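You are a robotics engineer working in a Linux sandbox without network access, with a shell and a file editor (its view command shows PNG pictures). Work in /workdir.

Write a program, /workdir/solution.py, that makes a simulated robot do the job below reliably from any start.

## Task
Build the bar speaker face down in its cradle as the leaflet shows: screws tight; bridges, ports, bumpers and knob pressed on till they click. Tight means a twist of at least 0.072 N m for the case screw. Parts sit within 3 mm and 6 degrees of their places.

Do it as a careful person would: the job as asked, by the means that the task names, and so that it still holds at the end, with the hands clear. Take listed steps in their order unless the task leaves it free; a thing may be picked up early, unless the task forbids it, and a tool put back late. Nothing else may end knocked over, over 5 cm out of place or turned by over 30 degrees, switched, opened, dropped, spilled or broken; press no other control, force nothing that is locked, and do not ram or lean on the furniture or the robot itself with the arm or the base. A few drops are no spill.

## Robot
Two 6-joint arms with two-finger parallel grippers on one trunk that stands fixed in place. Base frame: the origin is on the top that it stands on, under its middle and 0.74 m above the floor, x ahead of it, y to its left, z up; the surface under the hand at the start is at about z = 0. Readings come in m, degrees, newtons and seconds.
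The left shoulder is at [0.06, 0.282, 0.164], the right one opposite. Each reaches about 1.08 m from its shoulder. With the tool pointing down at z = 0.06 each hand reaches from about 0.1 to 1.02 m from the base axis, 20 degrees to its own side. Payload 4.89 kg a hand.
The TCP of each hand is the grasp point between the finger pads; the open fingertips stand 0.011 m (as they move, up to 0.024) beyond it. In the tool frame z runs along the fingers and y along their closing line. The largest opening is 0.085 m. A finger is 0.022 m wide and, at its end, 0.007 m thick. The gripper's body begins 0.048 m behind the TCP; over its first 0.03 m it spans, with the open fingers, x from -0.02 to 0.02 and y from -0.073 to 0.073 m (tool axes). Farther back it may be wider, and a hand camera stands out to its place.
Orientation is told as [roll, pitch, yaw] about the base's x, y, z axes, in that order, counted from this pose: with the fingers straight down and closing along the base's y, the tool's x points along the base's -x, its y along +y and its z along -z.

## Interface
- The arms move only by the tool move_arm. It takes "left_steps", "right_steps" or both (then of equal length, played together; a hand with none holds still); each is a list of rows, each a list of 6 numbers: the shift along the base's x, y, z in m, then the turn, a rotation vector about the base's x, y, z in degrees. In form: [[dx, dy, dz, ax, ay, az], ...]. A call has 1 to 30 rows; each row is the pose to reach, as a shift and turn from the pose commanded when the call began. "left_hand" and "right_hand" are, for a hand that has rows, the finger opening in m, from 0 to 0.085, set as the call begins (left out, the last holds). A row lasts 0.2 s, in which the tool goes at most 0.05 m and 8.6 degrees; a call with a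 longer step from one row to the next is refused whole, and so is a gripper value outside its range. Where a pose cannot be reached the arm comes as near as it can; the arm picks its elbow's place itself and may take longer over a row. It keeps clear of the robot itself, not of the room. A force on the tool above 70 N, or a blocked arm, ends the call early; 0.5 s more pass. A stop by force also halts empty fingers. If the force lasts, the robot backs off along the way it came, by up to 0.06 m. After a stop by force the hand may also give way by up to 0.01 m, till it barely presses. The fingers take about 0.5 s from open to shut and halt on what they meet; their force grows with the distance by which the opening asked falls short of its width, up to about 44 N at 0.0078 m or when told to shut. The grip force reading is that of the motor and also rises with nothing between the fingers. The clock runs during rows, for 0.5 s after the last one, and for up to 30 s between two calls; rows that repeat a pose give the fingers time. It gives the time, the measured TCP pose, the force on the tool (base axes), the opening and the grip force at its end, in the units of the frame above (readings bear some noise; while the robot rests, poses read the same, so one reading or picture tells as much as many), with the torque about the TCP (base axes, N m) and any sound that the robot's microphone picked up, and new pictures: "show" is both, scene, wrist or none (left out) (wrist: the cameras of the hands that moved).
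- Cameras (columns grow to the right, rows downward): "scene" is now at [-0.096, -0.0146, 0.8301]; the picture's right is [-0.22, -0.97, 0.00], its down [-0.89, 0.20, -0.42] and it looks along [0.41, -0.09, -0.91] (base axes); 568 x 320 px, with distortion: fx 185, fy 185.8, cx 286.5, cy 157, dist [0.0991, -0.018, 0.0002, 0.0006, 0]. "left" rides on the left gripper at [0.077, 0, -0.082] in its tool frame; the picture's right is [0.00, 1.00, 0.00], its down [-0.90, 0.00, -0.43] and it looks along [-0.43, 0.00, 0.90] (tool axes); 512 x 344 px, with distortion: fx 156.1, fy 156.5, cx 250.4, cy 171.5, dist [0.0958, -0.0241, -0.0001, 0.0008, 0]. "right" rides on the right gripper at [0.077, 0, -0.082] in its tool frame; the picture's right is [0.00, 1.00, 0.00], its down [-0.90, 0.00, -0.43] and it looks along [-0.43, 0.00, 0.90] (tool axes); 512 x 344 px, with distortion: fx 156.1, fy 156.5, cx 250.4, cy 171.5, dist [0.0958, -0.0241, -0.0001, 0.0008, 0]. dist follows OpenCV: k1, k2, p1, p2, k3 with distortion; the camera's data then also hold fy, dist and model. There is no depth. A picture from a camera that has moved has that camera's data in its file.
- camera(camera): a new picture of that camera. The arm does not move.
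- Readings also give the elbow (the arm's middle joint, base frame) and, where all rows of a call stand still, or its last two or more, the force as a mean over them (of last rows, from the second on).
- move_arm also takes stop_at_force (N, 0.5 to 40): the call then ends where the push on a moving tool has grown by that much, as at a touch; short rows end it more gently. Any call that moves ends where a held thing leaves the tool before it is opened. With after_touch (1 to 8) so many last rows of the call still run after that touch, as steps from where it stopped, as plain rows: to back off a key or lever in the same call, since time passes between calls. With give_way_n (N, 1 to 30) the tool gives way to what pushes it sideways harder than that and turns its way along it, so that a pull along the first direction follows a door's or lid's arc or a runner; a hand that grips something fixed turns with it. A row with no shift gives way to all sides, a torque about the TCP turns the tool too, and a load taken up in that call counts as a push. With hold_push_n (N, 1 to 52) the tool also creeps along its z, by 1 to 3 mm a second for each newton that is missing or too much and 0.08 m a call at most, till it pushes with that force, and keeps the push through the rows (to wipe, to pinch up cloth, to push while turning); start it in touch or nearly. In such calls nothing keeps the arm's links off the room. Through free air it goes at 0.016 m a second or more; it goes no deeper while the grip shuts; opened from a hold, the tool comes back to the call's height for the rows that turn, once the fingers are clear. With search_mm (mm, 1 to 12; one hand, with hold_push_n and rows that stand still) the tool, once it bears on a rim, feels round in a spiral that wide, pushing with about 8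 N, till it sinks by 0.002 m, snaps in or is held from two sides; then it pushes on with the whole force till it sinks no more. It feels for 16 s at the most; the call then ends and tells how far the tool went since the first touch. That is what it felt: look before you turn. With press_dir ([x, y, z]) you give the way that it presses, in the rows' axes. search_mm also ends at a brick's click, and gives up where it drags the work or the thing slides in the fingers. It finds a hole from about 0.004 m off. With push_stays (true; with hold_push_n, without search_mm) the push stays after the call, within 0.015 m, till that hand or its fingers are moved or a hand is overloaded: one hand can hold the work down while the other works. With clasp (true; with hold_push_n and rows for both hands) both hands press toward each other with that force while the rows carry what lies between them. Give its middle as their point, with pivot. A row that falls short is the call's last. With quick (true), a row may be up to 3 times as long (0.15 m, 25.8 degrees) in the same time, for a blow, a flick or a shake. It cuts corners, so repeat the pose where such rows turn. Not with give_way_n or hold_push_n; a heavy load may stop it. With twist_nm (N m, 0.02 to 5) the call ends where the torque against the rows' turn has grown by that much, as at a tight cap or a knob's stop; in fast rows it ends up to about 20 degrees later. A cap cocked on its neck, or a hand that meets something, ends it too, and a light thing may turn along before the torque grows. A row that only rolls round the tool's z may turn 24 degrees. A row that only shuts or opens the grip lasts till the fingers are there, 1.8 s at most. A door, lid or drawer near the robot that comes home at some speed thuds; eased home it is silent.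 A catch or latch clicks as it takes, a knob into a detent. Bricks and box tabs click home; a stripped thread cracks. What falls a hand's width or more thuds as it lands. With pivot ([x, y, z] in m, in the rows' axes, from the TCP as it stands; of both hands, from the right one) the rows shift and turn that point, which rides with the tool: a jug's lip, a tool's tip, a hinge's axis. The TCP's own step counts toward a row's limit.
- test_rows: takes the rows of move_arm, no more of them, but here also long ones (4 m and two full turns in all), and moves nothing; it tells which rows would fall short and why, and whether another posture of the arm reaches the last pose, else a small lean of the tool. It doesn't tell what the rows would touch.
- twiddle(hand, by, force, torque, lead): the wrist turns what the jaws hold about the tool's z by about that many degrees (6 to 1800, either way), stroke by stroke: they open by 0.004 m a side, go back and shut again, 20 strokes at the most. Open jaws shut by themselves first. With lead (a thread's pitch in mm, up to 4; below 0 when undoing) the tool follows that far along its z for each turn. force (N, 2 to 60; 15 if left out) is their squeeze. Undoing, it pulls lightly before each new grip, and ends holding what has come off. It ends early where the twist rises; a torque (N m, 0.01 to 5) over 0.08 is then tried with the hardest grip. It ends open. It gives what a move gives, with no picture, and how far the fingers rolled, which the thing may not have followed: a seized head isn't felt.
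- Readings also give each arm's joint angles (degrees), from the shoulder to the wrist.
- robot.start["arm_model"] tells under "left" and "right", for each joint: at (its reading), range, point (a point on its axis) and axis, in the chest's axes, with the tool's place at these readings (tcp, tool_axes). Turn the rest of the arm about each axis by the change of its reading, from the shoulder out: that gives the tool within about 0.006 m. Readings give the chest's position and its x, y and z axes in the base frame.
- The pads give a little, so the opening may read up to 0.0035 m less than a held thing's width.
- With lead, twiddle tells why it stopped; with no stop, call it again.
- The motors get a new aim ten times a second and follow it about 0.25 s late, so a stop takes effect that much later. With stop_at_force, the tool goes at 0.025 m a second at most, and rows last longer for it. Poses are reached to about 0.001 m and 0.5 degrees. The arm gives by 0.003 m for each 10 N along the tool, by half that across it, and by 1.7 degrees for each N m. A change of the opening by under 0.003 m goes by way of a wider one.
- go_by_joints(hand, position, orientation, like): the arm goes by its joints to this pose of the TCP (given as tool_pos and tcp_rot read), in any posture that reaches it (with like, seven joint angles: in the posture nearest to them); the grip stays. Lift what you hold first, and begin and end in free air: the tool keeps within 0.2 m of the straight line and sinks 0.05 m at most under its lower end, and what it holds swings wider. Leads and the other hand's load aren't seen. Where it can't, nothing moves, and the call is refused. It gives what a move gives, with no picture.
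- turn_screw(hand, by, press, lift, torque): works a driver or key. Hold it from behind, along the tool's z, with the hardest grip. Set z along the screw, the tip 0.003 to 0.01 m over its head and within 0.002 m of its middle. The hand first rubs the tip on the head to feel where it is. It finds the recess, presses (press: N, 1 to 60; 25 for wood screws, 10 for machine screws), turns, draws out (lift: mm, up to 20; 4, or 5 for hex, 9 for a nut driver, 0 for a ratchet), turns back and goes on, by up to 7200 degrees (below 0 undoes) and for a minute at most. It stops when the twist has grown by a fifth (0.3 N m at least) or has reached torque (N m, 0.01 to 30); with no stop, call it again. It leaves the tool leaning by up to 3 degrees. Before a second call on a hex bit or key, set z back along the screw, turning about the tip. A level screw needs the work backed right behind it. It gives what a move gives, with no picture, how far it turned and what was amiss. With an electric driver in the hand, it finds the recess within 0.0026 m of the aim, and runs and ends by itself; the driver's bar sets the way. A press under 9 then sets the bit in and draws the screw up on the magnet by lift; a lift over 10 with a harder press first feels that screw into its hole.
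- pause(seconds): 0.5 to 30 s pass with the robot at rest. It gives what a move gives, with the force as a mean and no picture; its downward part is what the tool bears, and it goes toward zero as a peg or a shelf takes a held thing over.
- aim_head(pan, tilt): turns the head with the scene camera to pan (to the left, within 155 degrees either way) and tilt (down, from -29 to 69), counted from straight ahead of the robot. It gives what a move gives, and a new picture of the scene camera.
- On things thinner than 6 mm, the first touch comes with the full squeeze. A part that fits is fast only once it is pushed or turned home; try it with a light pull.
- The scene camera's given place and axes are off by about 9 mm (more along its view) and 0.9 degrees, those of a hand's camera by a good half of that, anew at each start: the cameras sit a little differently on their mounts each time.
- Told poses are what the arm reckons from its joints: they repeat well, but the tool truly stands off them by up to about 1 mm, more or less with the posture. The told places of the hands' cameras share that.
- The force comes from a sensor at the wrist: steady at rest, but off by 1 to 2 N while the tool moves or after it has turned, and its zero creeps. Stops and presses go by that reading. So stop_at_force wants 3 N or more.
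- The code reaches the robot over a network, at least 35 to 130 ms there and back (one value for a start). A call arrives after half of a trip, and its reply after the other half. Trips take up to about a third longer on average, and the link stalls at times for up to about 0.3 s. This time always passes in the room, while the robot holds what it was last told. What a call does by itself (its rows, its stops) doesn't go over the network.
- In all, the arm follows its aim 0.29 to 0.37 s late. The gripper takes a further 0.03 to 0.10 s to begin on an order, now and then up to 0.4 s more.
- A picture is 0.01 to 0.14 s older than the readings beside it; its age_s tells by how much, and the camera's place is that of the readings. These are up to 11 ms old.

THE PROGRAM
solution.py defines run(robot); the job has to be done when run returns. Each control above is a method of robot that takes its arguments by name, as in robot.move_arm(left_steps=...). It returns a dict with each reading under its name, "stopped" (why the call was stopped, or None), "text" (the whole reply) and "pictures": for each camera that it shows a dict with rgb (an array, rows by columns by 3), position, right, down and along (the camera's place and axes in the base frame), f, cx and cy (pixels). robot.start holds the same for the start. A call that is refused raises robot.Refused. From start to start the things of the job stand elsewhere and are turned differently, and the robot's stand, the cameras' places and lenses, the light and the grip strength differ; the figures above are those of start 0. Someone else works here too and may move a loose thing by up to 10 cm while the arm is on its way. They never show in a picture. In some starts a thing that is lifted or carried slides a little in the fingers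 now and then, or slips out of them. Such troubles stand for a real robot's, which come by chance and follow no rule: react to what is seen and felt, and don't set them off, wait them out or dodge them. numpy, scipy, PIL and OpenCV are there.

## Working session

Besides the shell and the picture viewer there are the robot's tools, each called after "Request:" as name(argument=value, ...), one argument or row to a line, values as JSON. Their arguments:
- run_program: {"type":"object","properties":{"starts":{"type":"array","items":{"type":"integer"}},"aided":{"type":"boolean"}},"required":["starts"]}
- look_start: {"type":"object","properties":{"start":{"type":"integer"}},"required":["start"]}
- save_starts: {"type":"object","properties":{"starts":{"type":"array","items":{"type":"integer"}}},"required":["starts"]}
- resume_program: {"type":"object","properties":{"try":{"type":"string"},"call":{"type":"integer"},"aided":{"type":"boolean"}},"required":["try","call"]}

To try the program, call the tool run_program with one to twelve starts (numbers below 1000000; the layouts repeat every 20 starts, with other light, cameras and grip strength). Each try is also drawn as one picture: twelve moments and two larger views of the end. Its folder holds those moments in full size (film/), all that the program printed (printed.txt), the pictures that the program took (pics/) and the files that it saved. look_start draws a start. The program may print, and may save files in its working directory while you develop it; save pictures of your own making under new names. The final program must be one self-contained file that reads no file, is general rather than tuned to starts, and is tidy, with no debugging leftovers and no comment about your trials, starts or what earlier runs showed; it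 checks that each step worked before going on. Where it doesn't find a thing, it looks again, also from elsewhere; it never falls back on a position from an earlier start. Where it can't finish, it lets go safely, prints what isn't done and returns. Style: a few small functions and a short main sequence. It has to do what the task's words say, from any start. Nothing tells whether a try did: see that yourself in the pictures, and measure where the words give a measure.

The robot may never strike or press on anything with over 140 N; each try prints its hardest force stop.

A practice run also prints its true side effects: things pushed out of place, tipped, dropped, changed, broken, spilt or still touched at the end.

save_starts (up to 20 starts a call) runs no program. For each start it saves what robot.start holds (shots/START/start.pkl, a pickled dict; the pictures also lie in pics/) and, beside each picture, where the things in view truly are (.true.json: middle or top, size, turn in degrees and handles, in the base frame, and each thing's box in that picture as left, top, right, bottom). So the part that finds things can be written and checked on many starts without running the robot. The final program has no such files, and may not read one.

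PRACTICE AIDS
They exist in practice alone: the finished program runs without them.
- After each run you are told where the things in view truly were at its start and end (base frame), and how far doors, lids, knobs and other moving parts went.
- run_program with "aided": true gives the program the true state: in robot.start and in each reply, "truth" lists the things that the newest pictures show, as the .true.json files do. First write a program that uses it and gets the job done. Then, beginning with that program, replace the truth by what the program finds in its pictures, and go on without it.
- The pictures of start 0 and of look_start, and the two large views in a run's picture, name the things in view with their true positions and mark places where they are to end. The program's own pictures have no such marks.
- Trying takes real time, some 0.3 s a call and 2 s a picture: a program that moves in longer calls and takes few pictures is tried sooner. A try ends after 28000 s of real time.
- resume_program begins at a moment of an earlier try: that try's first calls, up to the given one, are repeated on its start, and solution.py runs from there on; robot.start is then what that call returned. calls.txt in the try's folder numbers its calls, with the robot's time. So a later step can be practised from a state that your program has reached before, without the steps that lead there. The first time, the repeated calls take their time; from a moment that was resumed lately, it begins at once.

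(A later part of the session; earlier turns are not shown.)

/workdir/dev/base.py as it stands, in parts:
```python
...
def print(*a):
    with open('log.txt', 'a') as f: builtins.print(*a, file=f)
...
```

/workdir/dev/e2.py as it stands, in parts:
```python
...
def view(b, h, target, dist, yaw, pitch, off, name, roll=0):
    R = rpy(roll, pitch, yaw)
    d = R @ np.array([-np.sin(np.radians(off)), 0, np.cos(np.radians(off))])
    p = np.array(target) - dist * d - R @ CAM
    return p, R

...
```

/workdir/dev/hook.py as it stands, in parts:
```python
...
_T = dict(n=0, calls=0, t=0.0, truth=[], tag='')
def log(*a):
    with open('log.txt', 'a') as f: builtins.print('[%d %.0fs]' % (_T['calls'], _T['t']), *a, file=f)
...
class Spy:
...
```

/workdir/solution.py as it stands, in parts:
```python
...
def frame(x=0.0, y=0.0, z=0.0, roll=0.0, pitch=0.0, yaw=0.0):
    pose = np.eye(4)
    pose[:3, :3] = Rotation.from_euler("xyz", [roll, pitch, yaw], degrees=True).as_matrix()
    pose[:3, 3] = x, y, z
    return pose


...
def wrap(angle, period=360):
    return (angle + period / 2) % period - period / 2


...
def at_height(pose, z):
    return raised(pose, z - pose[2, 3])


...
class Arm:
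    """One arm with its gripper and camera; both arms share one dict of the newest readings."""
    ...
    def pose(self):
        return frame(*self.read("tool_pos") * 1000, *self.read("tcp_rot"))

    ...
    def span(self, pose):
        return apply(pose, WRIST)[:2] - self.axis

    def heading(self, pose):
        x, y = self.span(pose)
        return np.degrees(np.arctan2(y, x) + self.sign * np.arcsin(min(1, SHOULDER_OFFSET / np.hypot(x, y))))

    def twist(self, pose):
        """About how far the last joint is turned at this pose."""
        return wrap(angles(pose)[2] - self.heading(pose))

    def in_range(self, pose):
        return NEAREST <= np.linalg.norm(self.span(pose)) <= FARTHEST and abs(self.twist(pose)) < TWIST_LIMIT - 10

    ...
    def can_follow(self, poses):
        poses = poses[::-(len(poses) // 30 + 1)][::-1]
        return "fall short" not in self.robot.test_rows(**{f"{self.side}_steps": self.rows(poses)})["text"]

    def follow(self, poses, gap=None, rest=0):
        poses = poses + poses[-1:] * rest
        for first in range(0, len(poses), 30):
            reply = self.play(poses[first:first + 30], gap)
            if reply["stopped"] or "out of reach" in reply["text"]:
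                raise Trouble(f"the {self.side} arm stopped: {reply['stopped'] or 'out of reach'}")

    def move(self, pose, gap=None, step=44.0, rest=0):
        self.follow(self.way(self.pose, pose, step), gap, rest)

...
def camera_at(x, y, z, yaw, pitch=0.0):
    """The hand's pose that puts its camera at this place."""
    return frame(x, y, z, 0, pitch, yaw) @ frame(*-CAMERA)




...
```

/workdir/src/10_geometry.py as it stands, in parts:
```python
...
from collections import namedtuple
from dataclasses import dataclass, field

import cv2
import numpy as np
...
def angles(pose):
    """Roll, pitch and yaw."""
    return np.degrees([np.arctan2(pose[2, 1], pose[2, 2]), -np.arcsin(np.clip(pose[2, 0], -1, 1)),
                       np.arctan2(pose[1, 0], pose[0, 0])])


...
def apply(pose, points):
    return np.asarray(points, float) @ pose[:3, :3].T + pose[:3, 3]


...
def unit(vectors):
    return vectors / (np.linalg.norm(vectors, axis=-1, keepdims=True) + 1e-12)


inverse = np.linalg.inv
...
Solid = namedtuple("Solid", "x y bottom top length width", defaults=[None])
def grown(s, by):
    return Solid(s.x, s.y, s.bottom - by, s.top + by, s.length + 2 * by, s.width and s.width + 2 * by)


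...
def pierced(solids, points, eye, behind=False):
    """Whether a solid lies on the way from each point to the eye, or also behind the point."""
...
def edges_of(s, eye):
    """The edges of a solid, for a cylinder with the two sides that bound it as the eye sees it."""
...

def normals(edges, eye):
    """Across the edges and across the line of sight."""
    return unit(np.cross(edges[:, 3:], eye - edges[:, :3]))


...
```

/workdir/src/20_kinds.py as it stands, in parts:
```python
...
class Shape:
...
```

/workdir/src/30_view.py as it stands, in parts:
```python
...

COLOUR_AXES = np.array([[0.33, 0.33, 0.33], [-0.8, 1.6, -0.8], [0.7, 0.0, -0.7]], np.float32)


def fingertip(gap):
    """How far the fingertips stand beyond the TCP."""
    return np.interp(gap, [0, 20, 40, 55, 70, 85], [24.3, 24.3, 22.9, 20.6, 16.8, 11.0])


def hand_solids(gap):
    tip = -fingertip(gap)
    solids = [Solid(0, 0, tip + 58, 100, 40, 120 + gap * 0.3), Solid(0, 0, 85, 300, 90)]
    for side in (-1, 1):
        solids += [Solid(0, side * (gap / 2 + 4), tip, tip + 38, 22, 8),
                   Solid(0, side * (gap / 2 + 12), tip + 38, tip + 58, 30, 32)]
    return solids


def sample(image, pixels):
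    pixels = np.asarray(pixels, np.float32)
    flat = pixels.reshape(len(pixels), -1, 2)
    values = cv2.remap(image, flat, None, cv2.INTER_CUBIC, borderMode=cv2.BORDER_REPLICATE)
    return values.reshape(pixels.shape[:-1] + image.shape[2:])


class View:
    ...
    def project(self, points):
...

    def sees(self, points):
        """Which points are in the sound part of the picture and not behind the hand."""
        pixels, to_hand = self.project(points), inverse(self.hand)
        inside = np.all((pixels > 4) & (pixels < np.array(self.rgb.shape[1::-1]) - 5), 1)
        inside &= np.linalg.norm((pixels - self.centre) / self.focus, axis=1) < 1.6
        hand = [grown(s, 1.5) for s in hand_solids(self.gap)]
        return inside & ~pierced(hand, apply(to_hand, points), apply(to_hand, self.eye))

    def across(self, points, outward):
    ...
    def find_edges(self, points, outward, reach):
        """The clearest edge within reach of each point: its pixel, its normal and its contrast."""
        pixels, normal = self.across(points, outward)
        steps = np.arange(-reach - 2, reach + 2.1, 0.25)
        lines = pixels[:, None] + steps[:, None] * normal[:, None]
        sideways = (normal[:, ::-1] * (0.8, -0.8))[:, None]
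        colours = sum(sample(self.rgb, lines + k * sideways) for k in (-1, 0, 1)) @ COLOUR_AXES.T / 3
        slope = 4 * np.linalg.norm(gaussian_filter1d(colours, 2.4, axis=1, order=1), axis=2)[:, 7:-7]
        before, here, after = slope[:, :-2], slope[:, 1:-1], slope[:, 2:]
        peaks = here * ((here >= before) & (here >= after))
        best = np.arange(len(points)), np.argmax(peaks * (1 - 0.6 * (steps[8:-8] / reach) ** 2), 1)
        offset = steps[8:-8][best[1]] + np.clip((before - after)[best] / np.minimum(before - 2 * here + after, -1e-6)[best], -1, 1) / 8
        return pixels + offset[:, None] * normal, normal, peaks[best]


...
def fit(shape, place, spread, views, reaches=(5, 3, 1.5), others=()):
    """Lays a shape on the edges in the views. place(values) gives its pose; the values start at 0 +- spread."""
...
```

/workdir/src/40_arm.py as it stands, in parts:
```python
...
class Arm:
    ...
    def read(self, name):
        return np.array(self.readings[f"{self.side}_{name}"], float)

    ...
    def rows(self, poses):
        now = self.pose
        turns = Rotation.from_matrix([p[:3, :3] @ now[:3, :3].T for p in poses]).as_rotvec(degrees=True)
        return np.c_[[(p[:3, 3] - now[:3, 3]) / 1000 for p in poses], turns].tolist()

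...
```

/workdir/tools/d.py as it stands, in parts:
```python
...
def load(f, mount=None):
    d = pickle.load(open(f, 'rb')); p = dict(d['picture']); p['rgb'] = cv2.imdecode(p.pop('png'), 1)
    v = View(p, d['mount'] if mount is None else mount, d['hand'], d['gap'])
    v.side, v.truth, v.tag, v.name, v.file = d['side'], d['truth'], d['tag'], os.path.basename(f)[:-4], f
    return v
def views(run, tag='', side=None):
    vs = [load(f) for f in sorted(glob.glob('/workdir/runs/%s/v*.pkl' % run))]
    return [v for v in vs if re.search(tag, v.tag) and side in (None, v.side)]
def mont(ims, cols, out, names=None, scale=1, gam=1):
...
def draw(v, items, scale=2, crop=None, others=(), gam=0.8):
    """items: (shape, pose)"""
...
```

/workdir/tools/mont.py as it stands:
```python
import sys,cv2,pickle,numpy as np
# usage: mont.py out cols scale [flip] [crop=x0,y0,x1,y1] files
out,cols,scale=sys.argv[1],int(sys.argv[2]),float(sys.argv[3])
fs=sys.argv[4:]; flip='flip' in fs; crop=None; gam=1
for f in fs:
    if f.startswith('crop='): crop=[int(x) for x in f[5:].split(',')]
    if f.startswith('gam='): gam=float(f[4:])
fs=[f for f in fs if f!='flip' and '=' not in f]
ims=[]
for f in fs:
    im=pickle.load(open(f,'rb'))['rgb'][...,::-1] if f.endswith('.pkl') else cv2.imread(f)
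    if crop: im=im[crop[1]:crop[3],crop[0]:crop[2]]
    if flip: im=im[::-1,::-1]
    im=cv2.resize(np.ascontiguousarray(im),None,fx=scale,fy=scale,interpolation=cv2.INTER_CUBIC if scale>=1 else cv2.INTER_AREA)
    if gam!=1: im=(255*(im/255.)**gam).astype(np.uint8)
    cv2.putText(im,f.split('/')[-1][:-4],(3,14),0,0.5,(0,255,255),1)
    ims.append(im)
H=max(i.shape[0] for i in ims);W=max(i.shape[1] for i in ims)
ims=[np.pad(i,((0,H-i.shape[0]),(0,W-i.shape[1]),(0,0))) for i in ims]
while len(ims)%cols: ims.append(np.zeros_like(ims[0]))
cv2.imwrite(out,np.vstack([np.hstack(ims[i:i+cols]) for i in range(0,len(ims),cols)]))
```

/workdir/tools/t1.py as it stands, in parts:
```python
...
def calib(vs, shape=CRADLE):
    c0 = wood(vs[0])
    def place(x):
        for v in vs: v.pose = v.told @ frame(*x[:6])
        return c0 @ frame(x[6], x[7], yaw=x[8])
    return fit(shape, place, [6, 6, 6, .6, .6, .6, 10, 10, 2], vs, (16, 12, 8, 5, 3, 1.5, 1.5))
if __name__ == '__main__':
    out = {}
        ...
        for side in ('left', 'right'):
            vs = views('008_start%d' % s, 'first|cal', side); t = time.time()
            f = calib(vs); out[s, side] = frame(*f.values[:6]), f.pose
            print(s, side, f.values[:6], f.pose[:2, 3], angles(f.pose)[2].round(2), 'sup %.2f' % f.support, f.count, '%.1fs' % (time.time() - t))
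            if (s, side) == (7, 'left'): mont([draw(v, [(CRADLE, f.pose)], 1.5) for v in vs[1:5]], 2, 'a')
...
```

View /workdir/v/a.png

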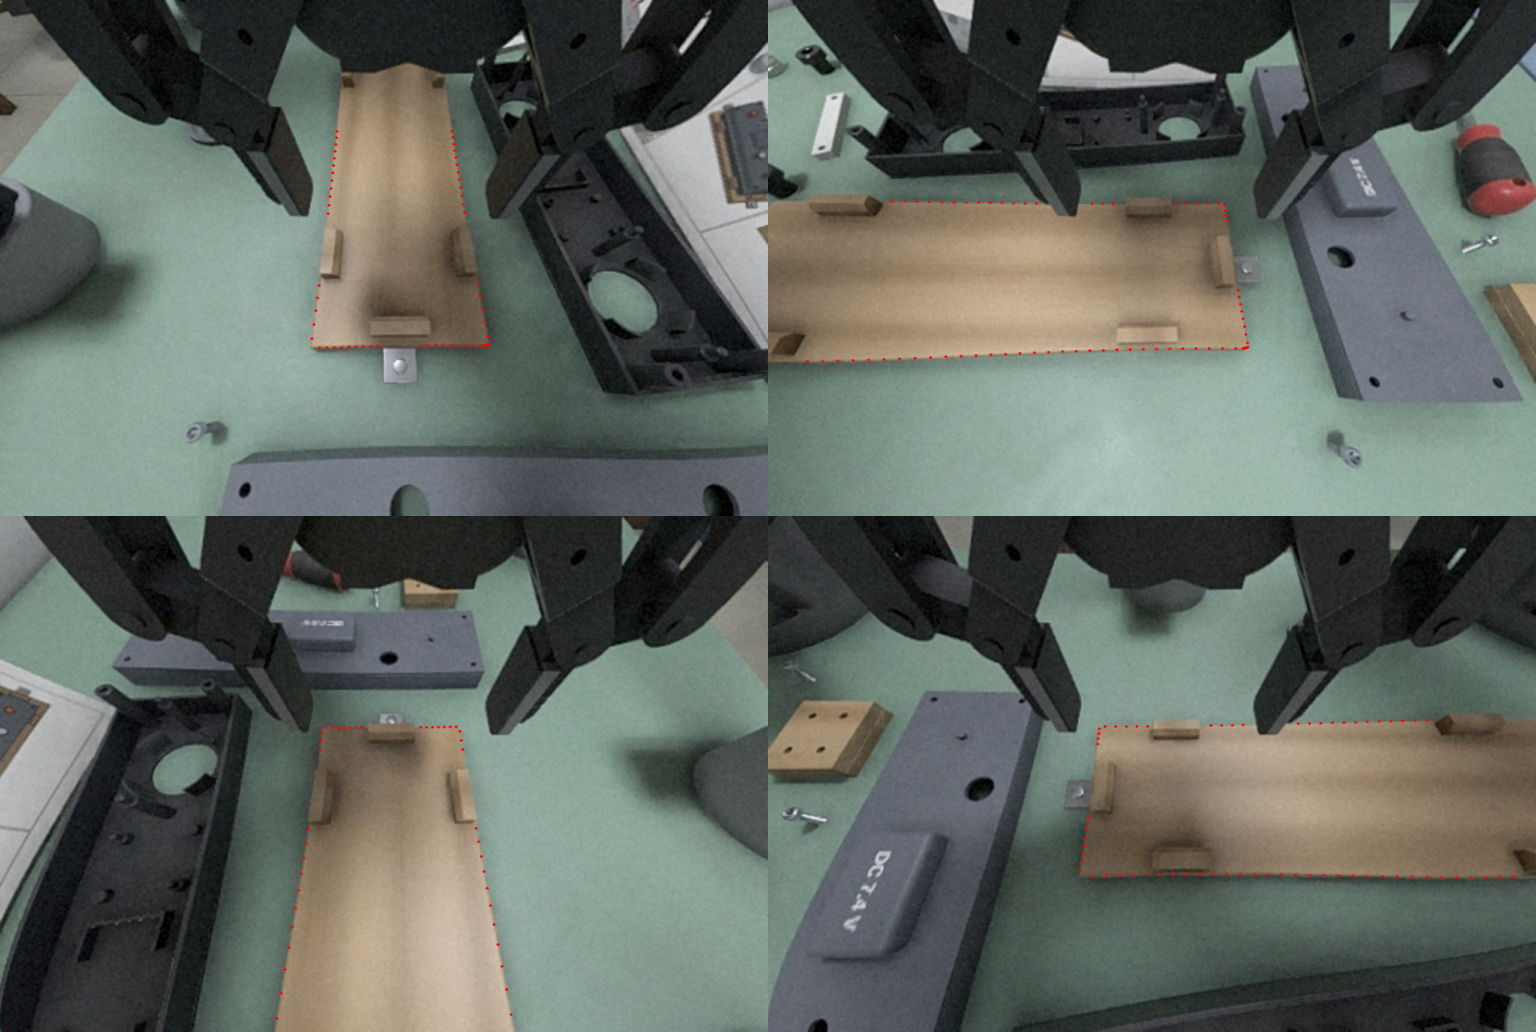

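```bash
cd /workdir && python - <<'E'
import json,glob,pickle,numpy as np
for s in range(20):
    T={}
    for f in glob.glob(f'shots/{s}/pics/*.true.json'):
        d=json.load(open(f)); d=d if isinstance(d,list) else d.get('things',d)
        for t in d: T[(t['name'],tuple(t.get('centre',t.get('top'))))]=t
    try:
        for t in pickle.load(open(f'runs/008_start{s}/things.pk','rb')): T.setdefault((t['name'],tuple(t['centre'])),t)
    except Exception: pass
    def one(n): return [(round(t['centre'][0]*1000),round(t['centre'][1]*1000),t.get('yaw')) for t in T.values() if t['name']==n]
    print(s,'leaf',one('leaflet'),'hous',one('front housing'),'shell',one('rear shell'),'screws',[a[:2] for a in one('case screw')])
print([t for t in T.values() if t['name']=='leaflet'])
E
sed -n 55,57p runs/008_start0/calls.log | cut -c1-300; grep test_rows runs/008_start{2,3,6}/calls.log | grep -v "every row" | cut -c1-500
```

```text
0 leaf [(623, -89, -88.0)] hous [(426, -100, -91.0)] shell [(424, -383, 0.0)] screws [(132, -192), (232, -308), (193, -300), (155, -582)]
1 leaf [(628, -91, -90.0)] hous [(447, -67, -90.0)] shell [(370, -370, 0.0)] screws [(318, -483), (200, -180), (189, -124), (11, -295)]
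2 leaf [(570, -141, -93.0)] hous [(383, -150, -97.0)] shell [(382, -446, 180.0)] screws []
3 leaf [(629, 20, -90.0)] hous [(434, -21, 94.0)] shell [(403, -258, 0.0)] screws [(184, -104), (55, -122), (213, -441), (102, -56)]
4 leaf [] hous [(422, 13, -90.0)] shell [(460, -244, -177.0)] screws [(231, -151), (226, -406), (252, -235), (28, -116)]
5 leaf [(629, -30, -90.0)] hous [(439, -38, -90.0)] shell [(472, -305, 0.0)] screws [(508, -237), (130, -201), (160, -223), (98, -302)]
6 leaf [(580, -133, -91.0)] hous [(416, -144, -89.0)] shell [(343, -433, -5.0)] screws [(274, -574), (294, -351), (148, -303), (104, -228)]
7 leaf [(629, 120, -90.0)] hous [(450, 78, -84.0)] shell [(370, -170, 0.0)] screws [(342, -400), (174, -111), (168, -347), (307, -262)]
8 leaf [] hous [(440, 126, -90.0)] shell [(370, -192, 1.0)] screws [(391, -105), (329, -369), (361, -93)]
9 leaf [(629, 70, -90.0)] hous [(435, 107, -101.0)] shell [(364, -230, 1.0)] screws [(466, -150), (370, -129), (399, -98), (85, -191)]
10 leaf [(617, 26, -90.0)] hous [(418, 13, -92.0)] shell [(413, -285, 3.0)] screws [(207, -302)]
11 leaf [(629, 20, -90.0)] hous [(448, 8, -91.0)] shell [(318, -284, 1.0)] screws [(414, -192)]
12 leaf [(601, 113, -90.0)] hous [(420, 124, -92.0)] shell [(403, -165, 1.0)] screws [(244, -81)]
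13 leaf [] hous [(440, -30, -90.0)] shell [(439, -326, 4.0)] screws [(352, -532), (218, -517)]
14 leaf [(608, 119, -92.0)] hous [(422, 150, -89.0)] shell [(399, -193, 0.0)] screws [(364, -385), (141, -156), (82, -310), (196, 4)]
15 leaf [(613, -47, -92.0)] hous [(447, -5, -89.0)] shell [(370, -320, 0.0)] screws [(376, -398)]
16 leaf [(615, 23, -90.0)] hous [(444, 4, -88.0)] shell [(399, -275, -1.0)] screws [(389, -512)]
17 leaf [] hous [(443, 29, -92.0)] shell [(399, -277, -2.0)] screws [(377, -186)]
18 leaf [(618, -52, -88.0)] hous [(436, -88, -91.0)] shell [(369, -374, 7.0)] screws []
19 leaf [(603, 9, -89.0)] hous [(427, 61, -88.0)] shell [(371, -296, 0.0)] screws [(461, -434), (361, -226), (198, -151), (72, -265)]
[{'name': 'leaflet', 'centre': [0.603, 0.009, 0.133], 'size': [0.42, 0.193, 0.265], 'yaw': -89.0, 'tilt': 0, 'foot_top_z': [0.0, 0.265]}]
55 79.0 l  go<run {'steps': 13} [0.2941,-0.2117,0.1053]|[-0.3,0.1,53.3]|F[-1.2,0.0,0.0]|M[-0.01,-0.21,-0.04]|gap0.0853|G0.0|left hand out of reach,approached as far as the arm can: row 4 (row 4: the arm would meet the other arm; short by 0.0 m and 7.0 degrees)
56 80.0 l  go<run {'steps': 21} [0.294,-0.2117,0.1053]|[-0.3,0.1,53.3]|F[-1.0,-0.2,-0.1]|M[0.01,-0.19,-0.04]|gap0.0853|G0.1|left hand out of reach,approached as far as the arm can: row 1 (row 1: the arm would meet the other arm; short by 0.0 m and 8.0 degrees)
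57 81.0 l  go<run {'steps': 30} [0.294,-0.2117,0.1053]|[-0.3,0.1,53.3]|F[-1.0,0.1,0.2]|M[-0.04,-0.18,-0.03]|gap0.0853|G0.1|left hand out of reach,approached as far as the arm can: row 1 (row 1: the arm would meet the other arm; short by 0.0 m and 8.0 degrees)
runs/008_start2/calls.log:75 100.8 l test_rows can_follow<run {'steps': 8} left hand would fall short: row 8 (row 8: the arm would meet the other arm; short by 0.035 m and 0.0 degrees; no clear posture reaches the last pose from here; it does with the tool turned by [-10.0,-11.0,0.0] degrees about the base axes)
runs/008_start3/calls.log:43 59.7 r test_rows can_follow<run {'steps': 2} right hand would fall short: row 2 (row 2: the arm would meet the robot's body; short by 0.038 m and 3.0 degrees; another posture of the arm reaches the last pose)
runs/008_start3/calls.log:75 110.2 l test_rows can_follow<run {'steps': 26} left hand would fall short: row 3,4,5,6,7,8,9,10,11,12,13,14,15,16,17,18,19,20,21,22,23,24,25,26 (row 3: the arm would meet the robot's body; short by 0.043 m and 1.0 degrees; no clear posture reaches the last pose from here)
runs/008_start3/calls.log:76 110.2 l test_rows can_follow<run {'steps': 15} left hand would fall short: row 3,4,5,6,7,8,9,10,11,12,13,14,15 (row 3: the arm would meet the robot's body; short by 0.036 m and 2.0 degrees; no clear posture reaches the last pose from here)
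runs/008_start6/calls.log:69 96.5 l test_rows can_follow<run {'steps': 16} left hand would fall short: row 16 (row 16: the arm would meet the other arm; short by 0.016 m and 2.0 degrees; no clear posture reaches the last pose from here; it does with the tool turned by [0.0,-15.0,0.0] degrees about the base axes)
```

```bash
cd /workdir && python - <<'E'
s=open('src/30_view.py').read()
s=s.replace('''COLOUR_AXES = np.array([[0.33, 0.33, 0.33], [-0.8, 1.6, -0.8], [0.7, 0.0, -0.7]], np.float32)


''','')
s=s.replace('''def hand_solids(gap):
    tip = -fingertip(gap)
    solids = [Solid(0, 0, tip + 58, 100, 40, 120 + gap * 0.3), Solid(0, 0, 85, 300, 90)]
''','''def gripper_solids(gap):
    tip = -fingertip(gap)
    solids = [Solid(0, 0, tip + 58, 100, 40, 120 + gap * 0.3)]
''')
s=s.replace('''    def sees(self, points):
        """Which points are in the sound part of the picture and not behind the hand."""
        pixels, to_hand = self.project(points), inverse(self.hand)
        inside = np.all((pixels > 4) & (pixels < np.array(self.rgb.shape[1::-1]) - 5), 1)
        inside &= np.linalg.norm((pixels - self.centre) / self.focus, axis=1) < 1.6
        hand = [grown(s, 1.5) for s in hand_solids(self.gap)]
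        return inside & ~pierced(hand, apply(to_hand, points), apply(to_hand, self.eye))
''','''    @cached_property
    def clear(self):
        """The part of the picture that is off its rim and not covered by the gripper."""
        rows, columns = np.indices(self.rgb.shape[:2])
        mask = np.uint8(np.hypot(columns - self.centre[0], rows - self.centre[1]) < 1.62 * self.focus[0])
        for solid in gripper_solids(self.gap):
            pixels = self.project(apply(self.hand, skeleton([solid])))
            cv2.fillConvexPoly(mask, cv2.convexHull(np.int32(pixels.round())), 0)
        return cv2.erode(mask, np.ones((5, 5)), borderValue=0) > 0

    @cached_property
    def mat_colour(self):
        r, g, b = np.moveaxis(self.rgb[::4, ::4], -1, 0)
        green = self.rgb[::4, ::4][(g > 1.08 * r) & (g > 1.03 * b) & (g > 50)]
        return np.median(green, 0) if len(green) else np.full(3, 128.0)

    def under(self, image, points):
        """What an image of the picture's size holds at these points."""
        columns, rows = np.clip(self.project(points).round(), 0, np.array(image.shape[1::-1]) - 1).astype(int).T
        return image[rows.T, columns.T]

    def sees(self, points):
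        return self.under(self.clear, points)
''')
s=s.replace('''        colours = sum(sample(self.rgb, lines + k * sideways) for k in (-1, 0, 1)) @ COLOUR_AXES.T / 3
''','''        colours = sum(sample(self.rgb, lines + k * sideways) for k in (-1, 0, 1)) / 3
        shade = unit(self.mat_colour)
        colours = 2 * colours - 1.4 * (colours @ shade)[..., None] * shade      # shadows count less than hue
''')
open('src/30_view.py','w').write(s)
s=open('src/10_geometry.py').read()
s=s.replace('from dataclasses import dataclass, field\n','from dataclasses import dataclass, field\nfrom functools import cached_property\n')
s=s.replace('''def normals(edges''','''def skeleton(solids):
    """Points along the edges of the solids."""
    return np.vstack([edge[:, :3] for s in solids for edge in edges_of(s, np.array([1e4, 0, 0]))])


def normals(edges''')
open('src/10_geometry.py','w').write(s)
E
cd tools && python t1.py
```

```text
0 left [-4.28 -5.66  4.6  -0.19  0.31 -0.23] [290.63 -79.95] -89.88 sup 0.94 215 0.1s
0 right [ 1.84  0.3  -5.4  -1.01 -0.2  -0.37] [290.96 -79.45] -90.01 sup 0.93 418 0.1s
1 left [ -0.72   4.27 -13.27   0.05   0.2    0.06] [291.86 -79.44] -90.06 sup 0.92 234 0.1s
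1 right [-2.65  5.59  4.57 -0.41  0.31  0.04] [291.05 -79.83] -89.95 sup 0.93 440 0.1s
2 left [-1.12 -3.07  2.54  0.06 -0.12  0.18] [ 241.11 -125.04] -89.59 sup 0.92 169 0.0s
2 right [ -2.76  -2.6  -10.59  -0.84  -0.3    0.23] [ 239.1 -130.9] -90.0 sup 0.89 436 0.1s
3 left [-0.01  2.95  2.92 -0.93 -0.11  0.22] [289.68  21.27] -90.14 sup 0.93 413 0.1s
3 right [ 1.05  2.02 13.71 -0.27 -0.55 -0.32] [289.11  18.85] -90.03 sup 0.87 414 0.1s
4 left [  1.1    0.43 -11.52   0.07   0.09  -0.57] [287.81  71.46] -90.01 sup 0.89 424 0.1s
4 right [-3.06 -3.11  0.94 -0.23 -0.22 -0.37] [289.41  68.82] -89.62 sup 0.96 216 0.1s
5 left [-2.76  2.24 -4.28  0.32  0.11  0.09] [291.6  -29.42] -89.97 sup 0.95 414 0.1s
5 right [-1.55 -3.5   0.5  -0.44  0.18 -0.09] [290.23 -30.19] -89.86 sup 0.93 410 0.1s
6 left [-2.18 -0.18  1.88 -0.71  0.34  0.32] [ 238.88 -134.12] -90.0 sup 0.91 173 0.0s
6 right [-1.3  -2.51 -6.67 -0.51 -0.13 -0.59] [ 239.17 -130.44] -90.07 sup 0.91 432 0.1s
7 left [ 3.43  3.41 -0.64 -0.08  0.01 -0.66] [288.5  121.71] -90.07 sup 0.91 406 0.1s
7 right [ 3.99  2.07  2.7   0.06  0.2  -0.02] [288.53 118.26] -89.73 sup 0.95 137 0.1s
9 left [-0.86  5.07  3.41 -0.61  0.74  0.21] [288.73  69.92] -90.05 sup 0.91 405 0.1s
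9 right [  3.07  -6.77 -10.79  -0.85  -0.06   0.09] [290.34  69.76] -89.98 sup 0.91 421 0.2s
12 left [ 1.1  -1.83 -2.24 -0.25  0.29 -0.34] [290.8  120.29] -90.02 sup 0.88 407 0.1s
12 right [-2.28 -3.63 -2.78  0.03 -0.59 -0.17] [288.2  120.95] -90.38 sup 0.92 137 0.1s
14 left [-2.53 -0.51 -3.5  -0.47 -0.4   0.06] [290.4 120.9] -90.09 sup 0.91 433 0.1s
14 right [-2.58  1.25  3.3  -0.    0.31  0.34] [289.34 119.35] -89.93 sup 0.96 139 0.1s
19 left [-1.38  0.81  0.13 -0.7   0.18  0.23] [291.82  20.21] -89.99 sup 0.93 412 0.1s
19 right [-1.09  1.74  1.83 -0.5  -0.1  -0.16] [289.8   20.64] -89.98 sup 0.94 409 0.1s
```

```bash
cd /workdir && cat > dev/e7.py <<'E'

def find_wood(view):
    r, g, b = np.moveaxis(cv2.GaussianBlur(view.rgb, (0, 0), 1) + 8, -1, 0)
    X, Y = np.meshgrid(np.arange(120, 460, 2.), np.arange(-450, 450, 2.), indexing='ij')
    uv = view.project(np.stack([X, Y, 12 + 0 * X], -1)).astype(np.float32)
    m = cv2.remap(((r > 1.02 * g) & (r > 1.15 * b) & (r > 70)).astype(np.uint8), uv[..., 0], uv[..., 1], 0)
    m = cv2.morphologyEx(m, cv2.MORPH_OPEN, np.ones((15, 15)))
    c = max(cv2.findContours(m, cv2.RETR_EXTERNAL, cv2.CHAIN_APPROX_NONE)[0], key=cv2.contourArea)
    (u, v), sz, a = cv2.minAreaRect(c)
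    return np.array([120 + 2 * v, -450 + 2 * u])

def run(robot):
    robot = Spy(robot)
    rd = dict(robot.start)
    L, R = Arm(robot, 'left', rd), Arm(robot, 'right', rd)
    things = {}
    def look(arm, tag):
        _T['tag'] = tag
        v = arm.look()
        for t in _T['truth']: things[(t['name'], tuple(t['centre']))] = t
        return v
    def polar(a, r, d): return a.axis + r * np.array([np.cos(np.radians(d)), a.sign * np.sin(np.radians(d))])
    def hub(a, z=200): return frame(*polar(a, 350, 0), z)
    def park(a): return frame(*polar(a, 330, 100), 250, 0, 0, a.sign * 100)
    for a in (L, R):
        up = at_height(a.pose, max(310, a.pose[2, 3]))
        a.follow(a.way(a.pose, up) + a.way(up, hub(a, 310)) + a.way(hub(a, 310), park(a)))
    def go(a, pose, tag):
        way = a.way(a.pose, pose)
        if not a.can_follow(way): return log('cannot', a.side, tag, pose[:3, 3])
        a.follow(way, rest=1)
        return look(a, tag)
    for a in (R, L):
        a.move(hub(a, 230))
        c = find_wood(go(a, camera_at(280, 0, 330, 0, 15), 'first'))
        go(a, camera_at(c[0] - 10, c[1], 250, 0, -20), 'leaflet')
        near, far = c + [0, a.sign * 127], c - [0, a.sign * 100]
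        go(a, frame(*far, 110, 0, 0, -a.sign * 90), 'cal')
        h = a.heading(frame(*near, 120))
        yaws = [h + np.clip(t, -163, 163) for t in sorted(wrap(np.array([45, 135, 225, 315]) - h))]
        for z, order in ((150, yaws), (75, yaws[::-1])):
            for yaw in order: go(a, frame(*near, z, 0, 0, yaw), 'cal')
        for r, d, z, pitch in [(300, -85, 260, 20), (290, -38, 260, 20), (290, 10, 260, 20), (290, 58, 260, 20), (400, 25, 280, 0), (370, -5, 280, -5), (410, -32, 280, 0)]:
            go(a, camera_at(*polar(a, r, d), z, a.sign * d, pitch), 'survey')
        a.move(hub(a))
        ok = [t for t in things.values() if t['name'] in (('bar driver', 'rubber bumper', 'ribbed knob') if a is L else ('case screw',)) and 0.2 < t['centre'][0] < 0.42 and np.linalg.norm(np.array(t['centre'][:2]) * 1000 - a.axis) > 280]
        if ok:
            t = sorted(ok, key=lambda t: t['name'])[0]; p = np.array(t['centre']) * 1000
            h = a.heading(frame(*p))
            for tw in (-135, -45, 45, 135):
                for z in (125, 75): go(a, frame(p[0], p[1], z, 0, 0, h + tw), 'check %s %.0f %.0f' % (t['name'], p[0], p[1]))
                a.move(at_height(a.pose, 125))
        a.move(hub(a)); a.move(park(a))
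    pickle.dump(list(things.values()), open('things.pk', 'wb'))
    for a in (R, L):
        a.move(hub(a)); mid = frame(*polar(a, 420, -40), 160); a.move(mid)
        for dy in (-160, -112, 112, 160):
            log('seat', a.side, c[1] + dy, ''.join(str(int(a.can_follow(a.way(a.pose, p) if a.in_range(p) else [p]))) for tw in range(-150, 151, 50) for p in [frame(c[0] - (35 if abs(dy) == 160 else 0), c[1] + dy, 75 if abs(dy) == 160 else 38, 0, 0, tw + a.heading(frame(c[0], c[1] + dy)))]))
        for t in list(things.values()):
            p = np.array(t['centre']) * 1000
            if t['name'] in ('screw block', 'cross screwdriver') or min(np.linalg.norm(p[:2] - q) for q in (L.axis, R.axis)) > 250 and np.linalg.norm(p[:2]) > 150: continue
            out = []
            for pitch in (0, 25, 45, -25):
                row = ''
                for yaw in range(-180, 180, 30):
                    g = frame(p[0], p[1], 15, 0, pitch, yaw) @ frame(z=21); hv = at_height(g @ frame(z=90), 125)
                    if not (200 < np.linalg.norm(a.span(g)) < 900 and abs(a.twist(g)) < 160): row += '.'; continue
                    row += str(int(a.can_follow(a.way(a.pose, hv) + [g])))
                out.append(row)
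                if row.count('1') >= 3: break
            log('reach', a.side, t['name'], p[:2], ' '.join(out))
        a.move(hub(a)); a.move(park(a))
    for pan in (100, -100):
        cv2.imwrite('pan%d.png' % pan, robot.aim_head(pan=pan, tilt=35)['pictures']['scene']['rgb'][..., ::-1])
E
cat src/10* src/20* src/30* src/40* dev/hook.py dev/e7.py > solution.py
```

```text
(no output)
```

Request:
run_program(
  starts=[2,12],
  aided=true,
)

```text
start 2: the program ran to its end; ended at 256 s after 569 calls; force stops 0; side effects: none; picture: runs/009_start2/film.png
truly, at the start (base frame, m): front housing middle [0.383, -0.15, 0.022], turned -97.0 degrees; steel mesh disc middle [0.106, 0.064, 0.003], turned -83.0 degrees; bar driver middle [0.086, -0.122, 0.012], turned 67.0 degrees; bar driver middle [0.239, 0.211, 0.012], turned -90.0 degrees; blue cell pack middle [0.342, 0.149, 0.01], turned -95.0 degrees; sound board middle [0.34, 0.259, 0.024], turned 174.0 degrees; rear shell middle [0.382, -0.446, 0.019], turned 180.0 degrees; driver bridge middle [0.629, 0.149, 0.004], turned -132.0 degrees; driver bridge middle [0.477, 0.161, 0.004], turned 110.0 degrees; bass port middle [0.183, 0.392, 0.011], turned -98.0 degrees; rubber bumper middle [0.255, 0.307, 0.006], turned 166.0 degrees; bass port middle [0.07, 0.2, 0.011], turned 37.0 degrees; rubber bumper middle [0.28, 0.118, 0.006], turned -142.0 degrees; ribbed knob middle [0.245, 0.38, 0.008], turned 32.0 degrees; leaflet middle [0.57, -0.141, 0.133], turned -93.0 degrees; cross screwdriver middle [0.343, -0.552, 0.015], turned 13.0 degrees
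truly, at the end (base frame, m): front housing middle [0.383, -0.15, 0.022], turned -97.0 degrees; steel mesh disc middle [0.106, 0.064, 0.003], turned -83.0 degrees; steel mesh disc middle [0.091, 0.297, 0.003], turned -134.0 degrees; bar driver middle [0.239, 0.211, 0.012], turned -90.0 degrees; blue cell pack middle [0.342, 0.149, 0.01], turned -95.0 degrees; sound board middle [0.34, 0.259, 0.024], turned 174.0 degrees; driver bridge middle [0.477, 0.161, 0.004], turned 110.0 degrees; bass port middle [0.183, 0.392, 0.011], turned -98.0 degrees; rubber bumper middle [0.255, 0.307, 0.006], turned 166.0 degrees; bass port middle [0.07, 0.2, 0.011], turned 37.0 degrees; rubber bumper middle [0.28, 0.118, 0.006], turned -142.0 degrees; ribbed knob middle [0.245, 0.38, 0.008], turned 32.0 degrees; screw block middle [0.19, -0.535, 0.009], turned -90.0 degrees; medium coil middle [0.23, -1.025, 0.011], turned -90.0 degrees; cross screwdriver middle [0.343, -0.552, 0.015], turned 13.0 degrees

start 12: the program ran to its end; ended at 216 s after 414 calls; force stops 0; side effects: none; picture: runs/009_start12/film.png
truly, at the start (base frame, m): front housing middle [0.42, 0.124, 0.022], turned -92.0 degrees; steel mesh disc middle [0.184, 0.355, 0.003], turned 33.0 degrees; bar driver middle [0.667, 0.501, 0.012], turned -57.0 degrees; steel mesh disc middle [0.059, 0.185, 0.003], turned 13.0 degrees; bar driver middle [0.267, 0.444, 0.012], turned -6.0 degrees; blue cell pack middle [0.189, 0.583, 0.01], turned -40.0 degrees; sound board middle [0.302, 0.598, 0.024], turned 107.0 degrees; rear shell middle [0.403, -0.165, 0.019], turned 1.0 degrees; driver bridge middle [0.463, 0.452, 0.004], turned -138.0 degrees; driver bridge middle [0.596, 0.4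, 0.004], turned 113.0 degrees; case screw middle [0.244, -0.081, 0.01], turned -153.0 degrees; bass port middle [0.382, 0.34, 0.011], turned 102.0 degrees; rubber bumper middle [0.5, 0.367, 0.006], turned 155.0 degrees; bass port middle [0.35, 0.533, 0.011], turned 71.0 degrees; rubber bumper middle [0.434, 0.64, 0.006], turned -126.0 degrees; leaflet middle [0.601, 0.113, 0.133], turned -90.0 degrees
truly, at the end (base frame, m): front housing middle [0.42, 0.124, 0.022], turned -92.0 degrees; bar driver middle [0.667, 0.501, 0.012], turned -57.0 degrees; rear shell middle [0.403, -0.165, 0.019], turned 1.0 degrees; driver bridge middle [0.463, 0.452, 0.004], turned -138.0 degrees; driver bridge middle [0.596, 0.4, 0.004], turned 113.0 degrees; case screw middle [0.244, -0.081, 0.01], turned -153.0 degrees; case screw middle [0.153, -0.1, 0.01], turned 160.0 degrees; case screw middle [0.199, -0.237, 0.01], turned 179.0 degrees; bass port middle [0.382, 0.34, 0.011], turned 102.0 degrees; rubber bumper middle [0.5, 0.367, 0.006], turned 155.0 degrees; medium coil middle [0.28, -0.775, 0.011], turned -90.0 degrees; large coil middle [0.28, -0.85, 0.014], turned -90.0 degrees
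```

```bash
cd /workdir; cat runs/009_start{2,12}/log.txt | cut -d' ' -f3-; python tools/mont.py v/a.png 2 1.2 runs/009_start{2,12}/pan*.png
```

```text
cannot right cal [ 241.33 -253.05  150.  ]
cannot right survey [ 90.01 -77.   156.61]
seat right -289.0000305175781 1010101
seat right -241.00003051757812 1111111
seat right -17.000030517578125 1111110
seat right 30.999969482421875 1111110
reach right steel mesh disc [106.  64.] 00.111111111
reach right bar driver [  86. -122.] 00.111111111
reach right steel mesh disc [ 91. 297.] 00..00000000 00..10000000 000.10000.00 00..00000110
reach right case screw [ 182. -406.] ............ .....0000... ...0011100..
reach right case screw [  59. -300.] ............ ........0000 0.....001110
reach right case screw [ 218. -373.] ............ ....001110..
reach right case screw [  71. -241.] ............ 0.....001111
reach right bass port [183. 392.] 00..00000000 00.00000...0 00.0110..... 00...0000001
reach right rubber bumper [255. 307.] 00.111111111
reach right bass port [ 70. 200.] 00..11111111
reach right ribbed knob [245. 380.] 00.000000000 00.1111....0
seat left -289.0000305175781 0111111
seat left -241.00003051757812 0111111
seat left -17.000030517578125 0111111
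seat left 30.999969482421875 0111111
reach left steel mesh disc [106.  64.] 1111111111.0
reach left bar driver [  86. -122.] 111111111..0
reach left steel mesh disc [ 91. 297.] ............ ..0100...... .011100.....
reach left case screw [ 182. -406.] 000000000..0 00....0000.0 0.....0000.0 00000000....
reach left case screw [  59. -300.] 000000000..0 000000000.00 000.00001.00 000100000..0
reach left case screw [ 218. -373.] 0000000000.0 000..01100.0 00....1111.0
reach left case screw [  71. -241.] 111111111..0
reach left bass port [183. 392.] ............ ....0100.... ...0111000..
reach left rubber bumper [255. 307.] .00000000000 ..0111111...
reach left bass port [ 70. 200.] 0000000000.. 0111111.....
reach left ribbed knob [245. 380.] ............ ...011110...
cannot right cal [294.   0. 150.]
cannot right survey [ 90.01 -77.   156.61]
seat right -44.239013671875 1111110
seat right 3.760986328125 1111110
seat right 227.760986328125 1111110
seat right 275.760986328125 1111110
reach right steel mesh disc [184. 355.] 00..00000000 00.011000000 00.0111....0
reach right steel mesh disc [ 59. 185.] 00..11111111
reach right bar driver [267. 444.] 00.000000000 00.000...... 00.111......
reach right blue cell pack [189. 583.] ............ ............ ....0....... ............
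reach right case screw [ 171. -374.] ............ .....0000... ....0011000. 010.........
reach right case screw [ 199. -237.] ..0000000000 ....01111110
seat left -44.239013671875 0111111
seat left 3.760986328125 0111111
seat left 227.760986328125 1111111
seat left 275.760986328125 1111111
reach left steel mesh disc [184. 355.] ............ ...01100.... ..0011100...
reach left steel mesh disc [ 59. 185.] 0000000000.0 01111110...0
reach left bar driver [267. 444.] 0..000000000 ...0111110..
reach left blue cell pack [189. 583.] 000.00000000 .....0111110
reach left case screw [ 171. -374.] 000000000..0 000..00000.0 00....1100.0 010000000..0
reach left case screw [ 199. -237.] 0111111111.0
```

View /workdir/v/a.png

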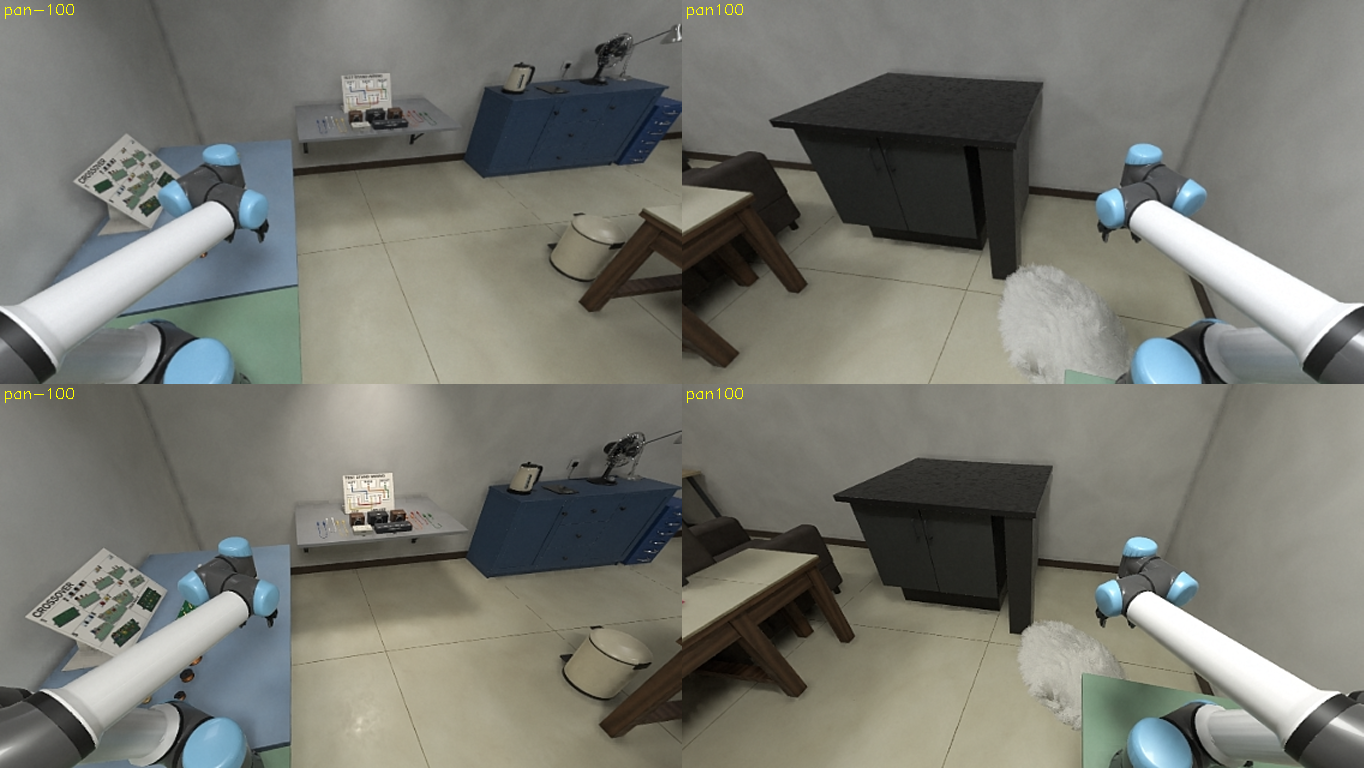

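```bash
cd /workdir && grep test_rows runs/009_start12/calls.log | grep -v "every row" | head -8| cut -c1-400; grep -h test_rows runs/009_start*/calls.log | grep -v "every row" | sed 's/.*(row [0-9]*: //; s/;.*//' | sort | uniq -c; python - <<'E'
import pickle
d=pickle.load(open('/workdir/shots/0/start.pkl','rb'))
for s in ('left','right'):
    m=d['arm_model'][s]
    for k in m: print(s,k,m[k])
E
```

```text
13 25.8 r test_rows can_follow<go {'steps': 27} right hand would fall short: row 24,25,26,27 (row 24: joint 6 at its end (1 is at the shoulder); short by 0.002 m and 42.0 degrees; another posture of the arm reaches the last pose)
35 49.8 r test_rows can_follow<go {'steps': 26} right hand would fall short: row 23,24,25,26 (row 23: joint 6 at its end (1 is at the shoulder); short by 0.006 m and 182.0 degrees; another posture of the arm reaches the last pose)
151 168.8 r test_rows can_follow<<genexpr> {'steps': 24} right hand would fall short: row 23,24 (row 23: joint 6 at its end (1 is at the shoulder); short by 0.003 m and 44.0 degrees; another posture of the arm reaches the last pose)
158 168.8 r test_rows can_follow<<genexpr> {'steps': 25} right hand would fall short: row 24,25 (row 24: joint 6 at its end (1 is at the shoulder); short by 0.002 m and 41.0 degrees; another posture of the arm reaches the last pose)
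165 168.8 r test_rows can_follow<<genexpr> {'steps': 27} right hand would fall short: row 24,25,26,27 (row 24: joint 6 at its end (1 is at the shoulder); short by 0.003 m and 55.0 degrees; another posture of the arm reaches the last pose)
172 168.8 r test_rows can_follow<<genexpr> {'steps': 27} right hand would fall short: row 24,25,26,27 (row 24: joint 6 at its end (1 is at the shoulder); short by 0.004 m and 58.0 degrees; another posture of the arm reaches the last pose)
173 168.8 r test_rows can_follow<run {'steps': 24} right hand would fall short: row 22,23,24 (row 22: the arm would meet the other arm; short by 0.013 m and 4.0 degrees; no clear posture reaches the last pose from here; it does with the tool turned by [15.0,0.0,0.0] degrees about the base axes)
174 168.8 r test_rows can_follow<run {'steps': 28} right hand would fall short: row 24,25,26,27,28 (row 24: joint 6 at its end (1 is at the shoulder); short by 0.005 m and 66.0 degrees; no clear posture reaches the last pose from here; it does with the tool turned by [26.0,15.0,0.0] degrees about the base axes)
      1 joint 3 at its end (1 is at the shoulder)
     47 joint 6 at its end (1 is at the shoulder)
    199 the arm would meet the other arm
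    162 the arm would meet the robot's body
left at [0.05, -0.1, 0.0, 96.01, 95.89, 89.99, 0.02]
left range [[-170.0, 170.0], [-95.0, 112.0], [0.0, 0.0], [2.0, 164.0], [-66.0, 273.0], [-170.0, 170.0], [-175.0, 175.0]]
left point [[0.06, 0.42, 0.0], [0.0599, 0.282, 0.0], [0.0599, 0.282, 0.0], [0.0592, 0.413, 0.425], [0.4492, 0.4127, 0.3847], [0.449, 0.2857, 0.3847], [0.549, 0.2856, 0.2846]]
left axis [[0.0, 0.0, -1.0], [0.0009, 1.0, 0.0], [0.0, 0.0, 0.0], [0.0009, 1.0, 0.0], [-0.0009, -1.0, 0.0], [1.0, -0.0009, -0.0003], [0.0003, 0.0002, 1.0]]
left slides [False, False, False, False, False, False, False]
left tcp [0.549, 0.2855, 0.1426]
left tool_axes [[-1.0, 0.0005, 0.0003], [0.0005, 1.0, -0.0002], [-0.0003, -0.0002, -1.0]]
right at [13.54, 5.62, 0.0, 99.02, 104.8, 90.04, 13.63]
right range [[-170.0, 170.0], [-95.0, 112.0], [0.0, 0.0], [2.0, 164.0], [-66.0, 273.0], [-170.0, 170.0], [-175.0, 175.0]]
right point [[0.06, -0.42, 0.0], [0.0277, -0.2858, 0.0], [0.0277, -0.2858, 0.0], [0.0988, -0.4035, 0.423], [0.4675, -0.3146, 0.3239], [0.4378, -0.1912, 0.3239], [0.5353, -0.1678, 0.2242]]
right axis [[0.0, 0.0, 1.0], [-0.2342, 0.9722, 0.0], [0.0, 0.0, 0.0], [-0.2342, 0.9722, 0.0], [0.2342, -0.9722, 0.0], [-0.9722, -0.2342, -0.0028], [0.0029, -0.0001, -1.0]]
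right slides [False, False, False, False, False, False, False]
right tcp [0.5357, -0.1678, 0.0822]
right tool_axes [[-1.0, 0.0015, -0.0029], [0.0015, 1.0, -0.0001], [0.0029, -0.0001, -1.0]]
```

```bash
cd /workdir && python - <<'E'
s=open('src/40_arm.py').read()
s=s.replace('''        return np.c_[[(p[:3, 3]''','''        for before, turn in zip(turns, turns[1:]):
            if np.linalg.norm(turn - before) > 180:
                turn -= 360 * unit(turn)
        return np.c_[[(p[:3, 3]''')
open('src/40_arm.py','w').write(s)
E
cd tools && cat > t2.py <<'E'
from t1 import *
TOP = Shape([], marks=edges_of(Solid(0, 0, 12, 12, 379, 124), np.zeros(3))[:8:2], vague=CRADLE.vague + [Solid(0, 0, 0, 11, 378.6, 123.6)])
SH = {'bar driver': Shape([Solid(0, 0, 0, 3, 55), Solid(0, 0, 3, 22, 36)]), 'rubber bumper': Shape([Solid(0, 0, 0, 12, 20)]), 'ribbed knob': Shape([Solid(0, 0, 0, 15, 26)]), 'case screw': Shape([Solid(0, 0, 0, 16, 4), Solid(0, 0, 16, 20, 9)])}
if __name__ == '__main__':
  ims = []
  for run in sys.argv[1:]:
    for side in ('left', 'right'):
        vs = views(run, 'first|cal', side); cs = views(run, 'check', side)
        for name, shape, sel in (('all', CRADLE, vs), ('top', TOP, vs)):
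            f = calib(sel, shape)
            print(run, side, name, f.values[:6], f.pose[:2, 3], angles(f.pose)[2].round(2), 'sup %.2f' % f.support, f.count)
            out = []
            for v in cs:
                v.pose = v.told @ frame(*f.values[:6]); w = v.tag.split(); sh = SH[' '.join(w[1:-2])]
                g = fit(sh, lambda x: frame(float(w[-2]) + x[0], float(w[-1]) + x[1]), [3, 3], [v], (3, 2, 1.5)); out.append(g.pose[:2, 3])
                if name == 'all': ims.append(draw(v, [(sh, g.pose)], 3, (g.pose[:3, 3] + [0, 0, 8], 32)))
            if out: print('   ', np.array([(o - np.mean(out, 0)) @ v.hand[:2, :2] for o, v in zip(out, cs)]).T.ravel())
  mont(ims, 8, 'a')
E
python t2.py 009_start2 009_start12
```

```text
009_start2 left all [-4.84 -1.14  3.9   0.16 -0.36  0.45] [ 241.92 -129.83] -89.99 sup 0.92 651
    [ 3.65  0.64 -0.44  0.91  1.46  1.16 -0.56  0.28  0.19  0.15  0.52  0.03  0.53  0.54 -0.65 -0.48]
009_start2 left top [-4.76 -1.13  3.96  0.15 -0.37  0.45] [ 241.95 -129.86] -89.99 sup 0.94 578
    [ 3.69  0.68 -0.03  0.88  1.49  1.2  -0.48  0.36  0.16  0.13  0.53  0.07  0.61  0.64 -0.63 -0.45]
009_start2 right all [-3.63  0.1  -9.87 -0.29 -0.06  0.25] [ 238.92 -129.57] -89.95 sup 0.93 670
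009_start2 right top [-3.65  0.05 -9.88 -0.3  -0.06  0.25] [ 238.94 -129.58] -89.95 sup 0.93 589
009_start12 left all [ 1.25  0.02 -1.22  0.08  0.3  -0.35] [290.84 120.17] -90.11 sup 0.94 639
009_start12 left top [ 1.26  0.02 -1.22  0.08  0.3  -0.35] [290.84 120.17] -90.11 sup 0.94 628
009_start12 right all [-2.18 -1.75 -2.25 -0.01 -0.59 -0.52] [289.85 120.46] -90.01 sup 0.93 623
    [ 0.02  0.8  -0.26 -0.13  0.39  0.04  0.36  0.29 -0.25  0.88 -0.55  0.02 -0.18 -0.22 -0.29 -0.63]
009_start12 right top [-2.2  -1.81 -2.28 -0.02 -0.59 -0.51] [289.85 120.45] -90.02 sup 0.95 550
    [-0.01  0.78 -0.29 -0.16  0.36  0.01  0.33  0.26 -0.26  0.87 -0.57  0.01 -0.2  -0.24 -0.3  -0.65]
```

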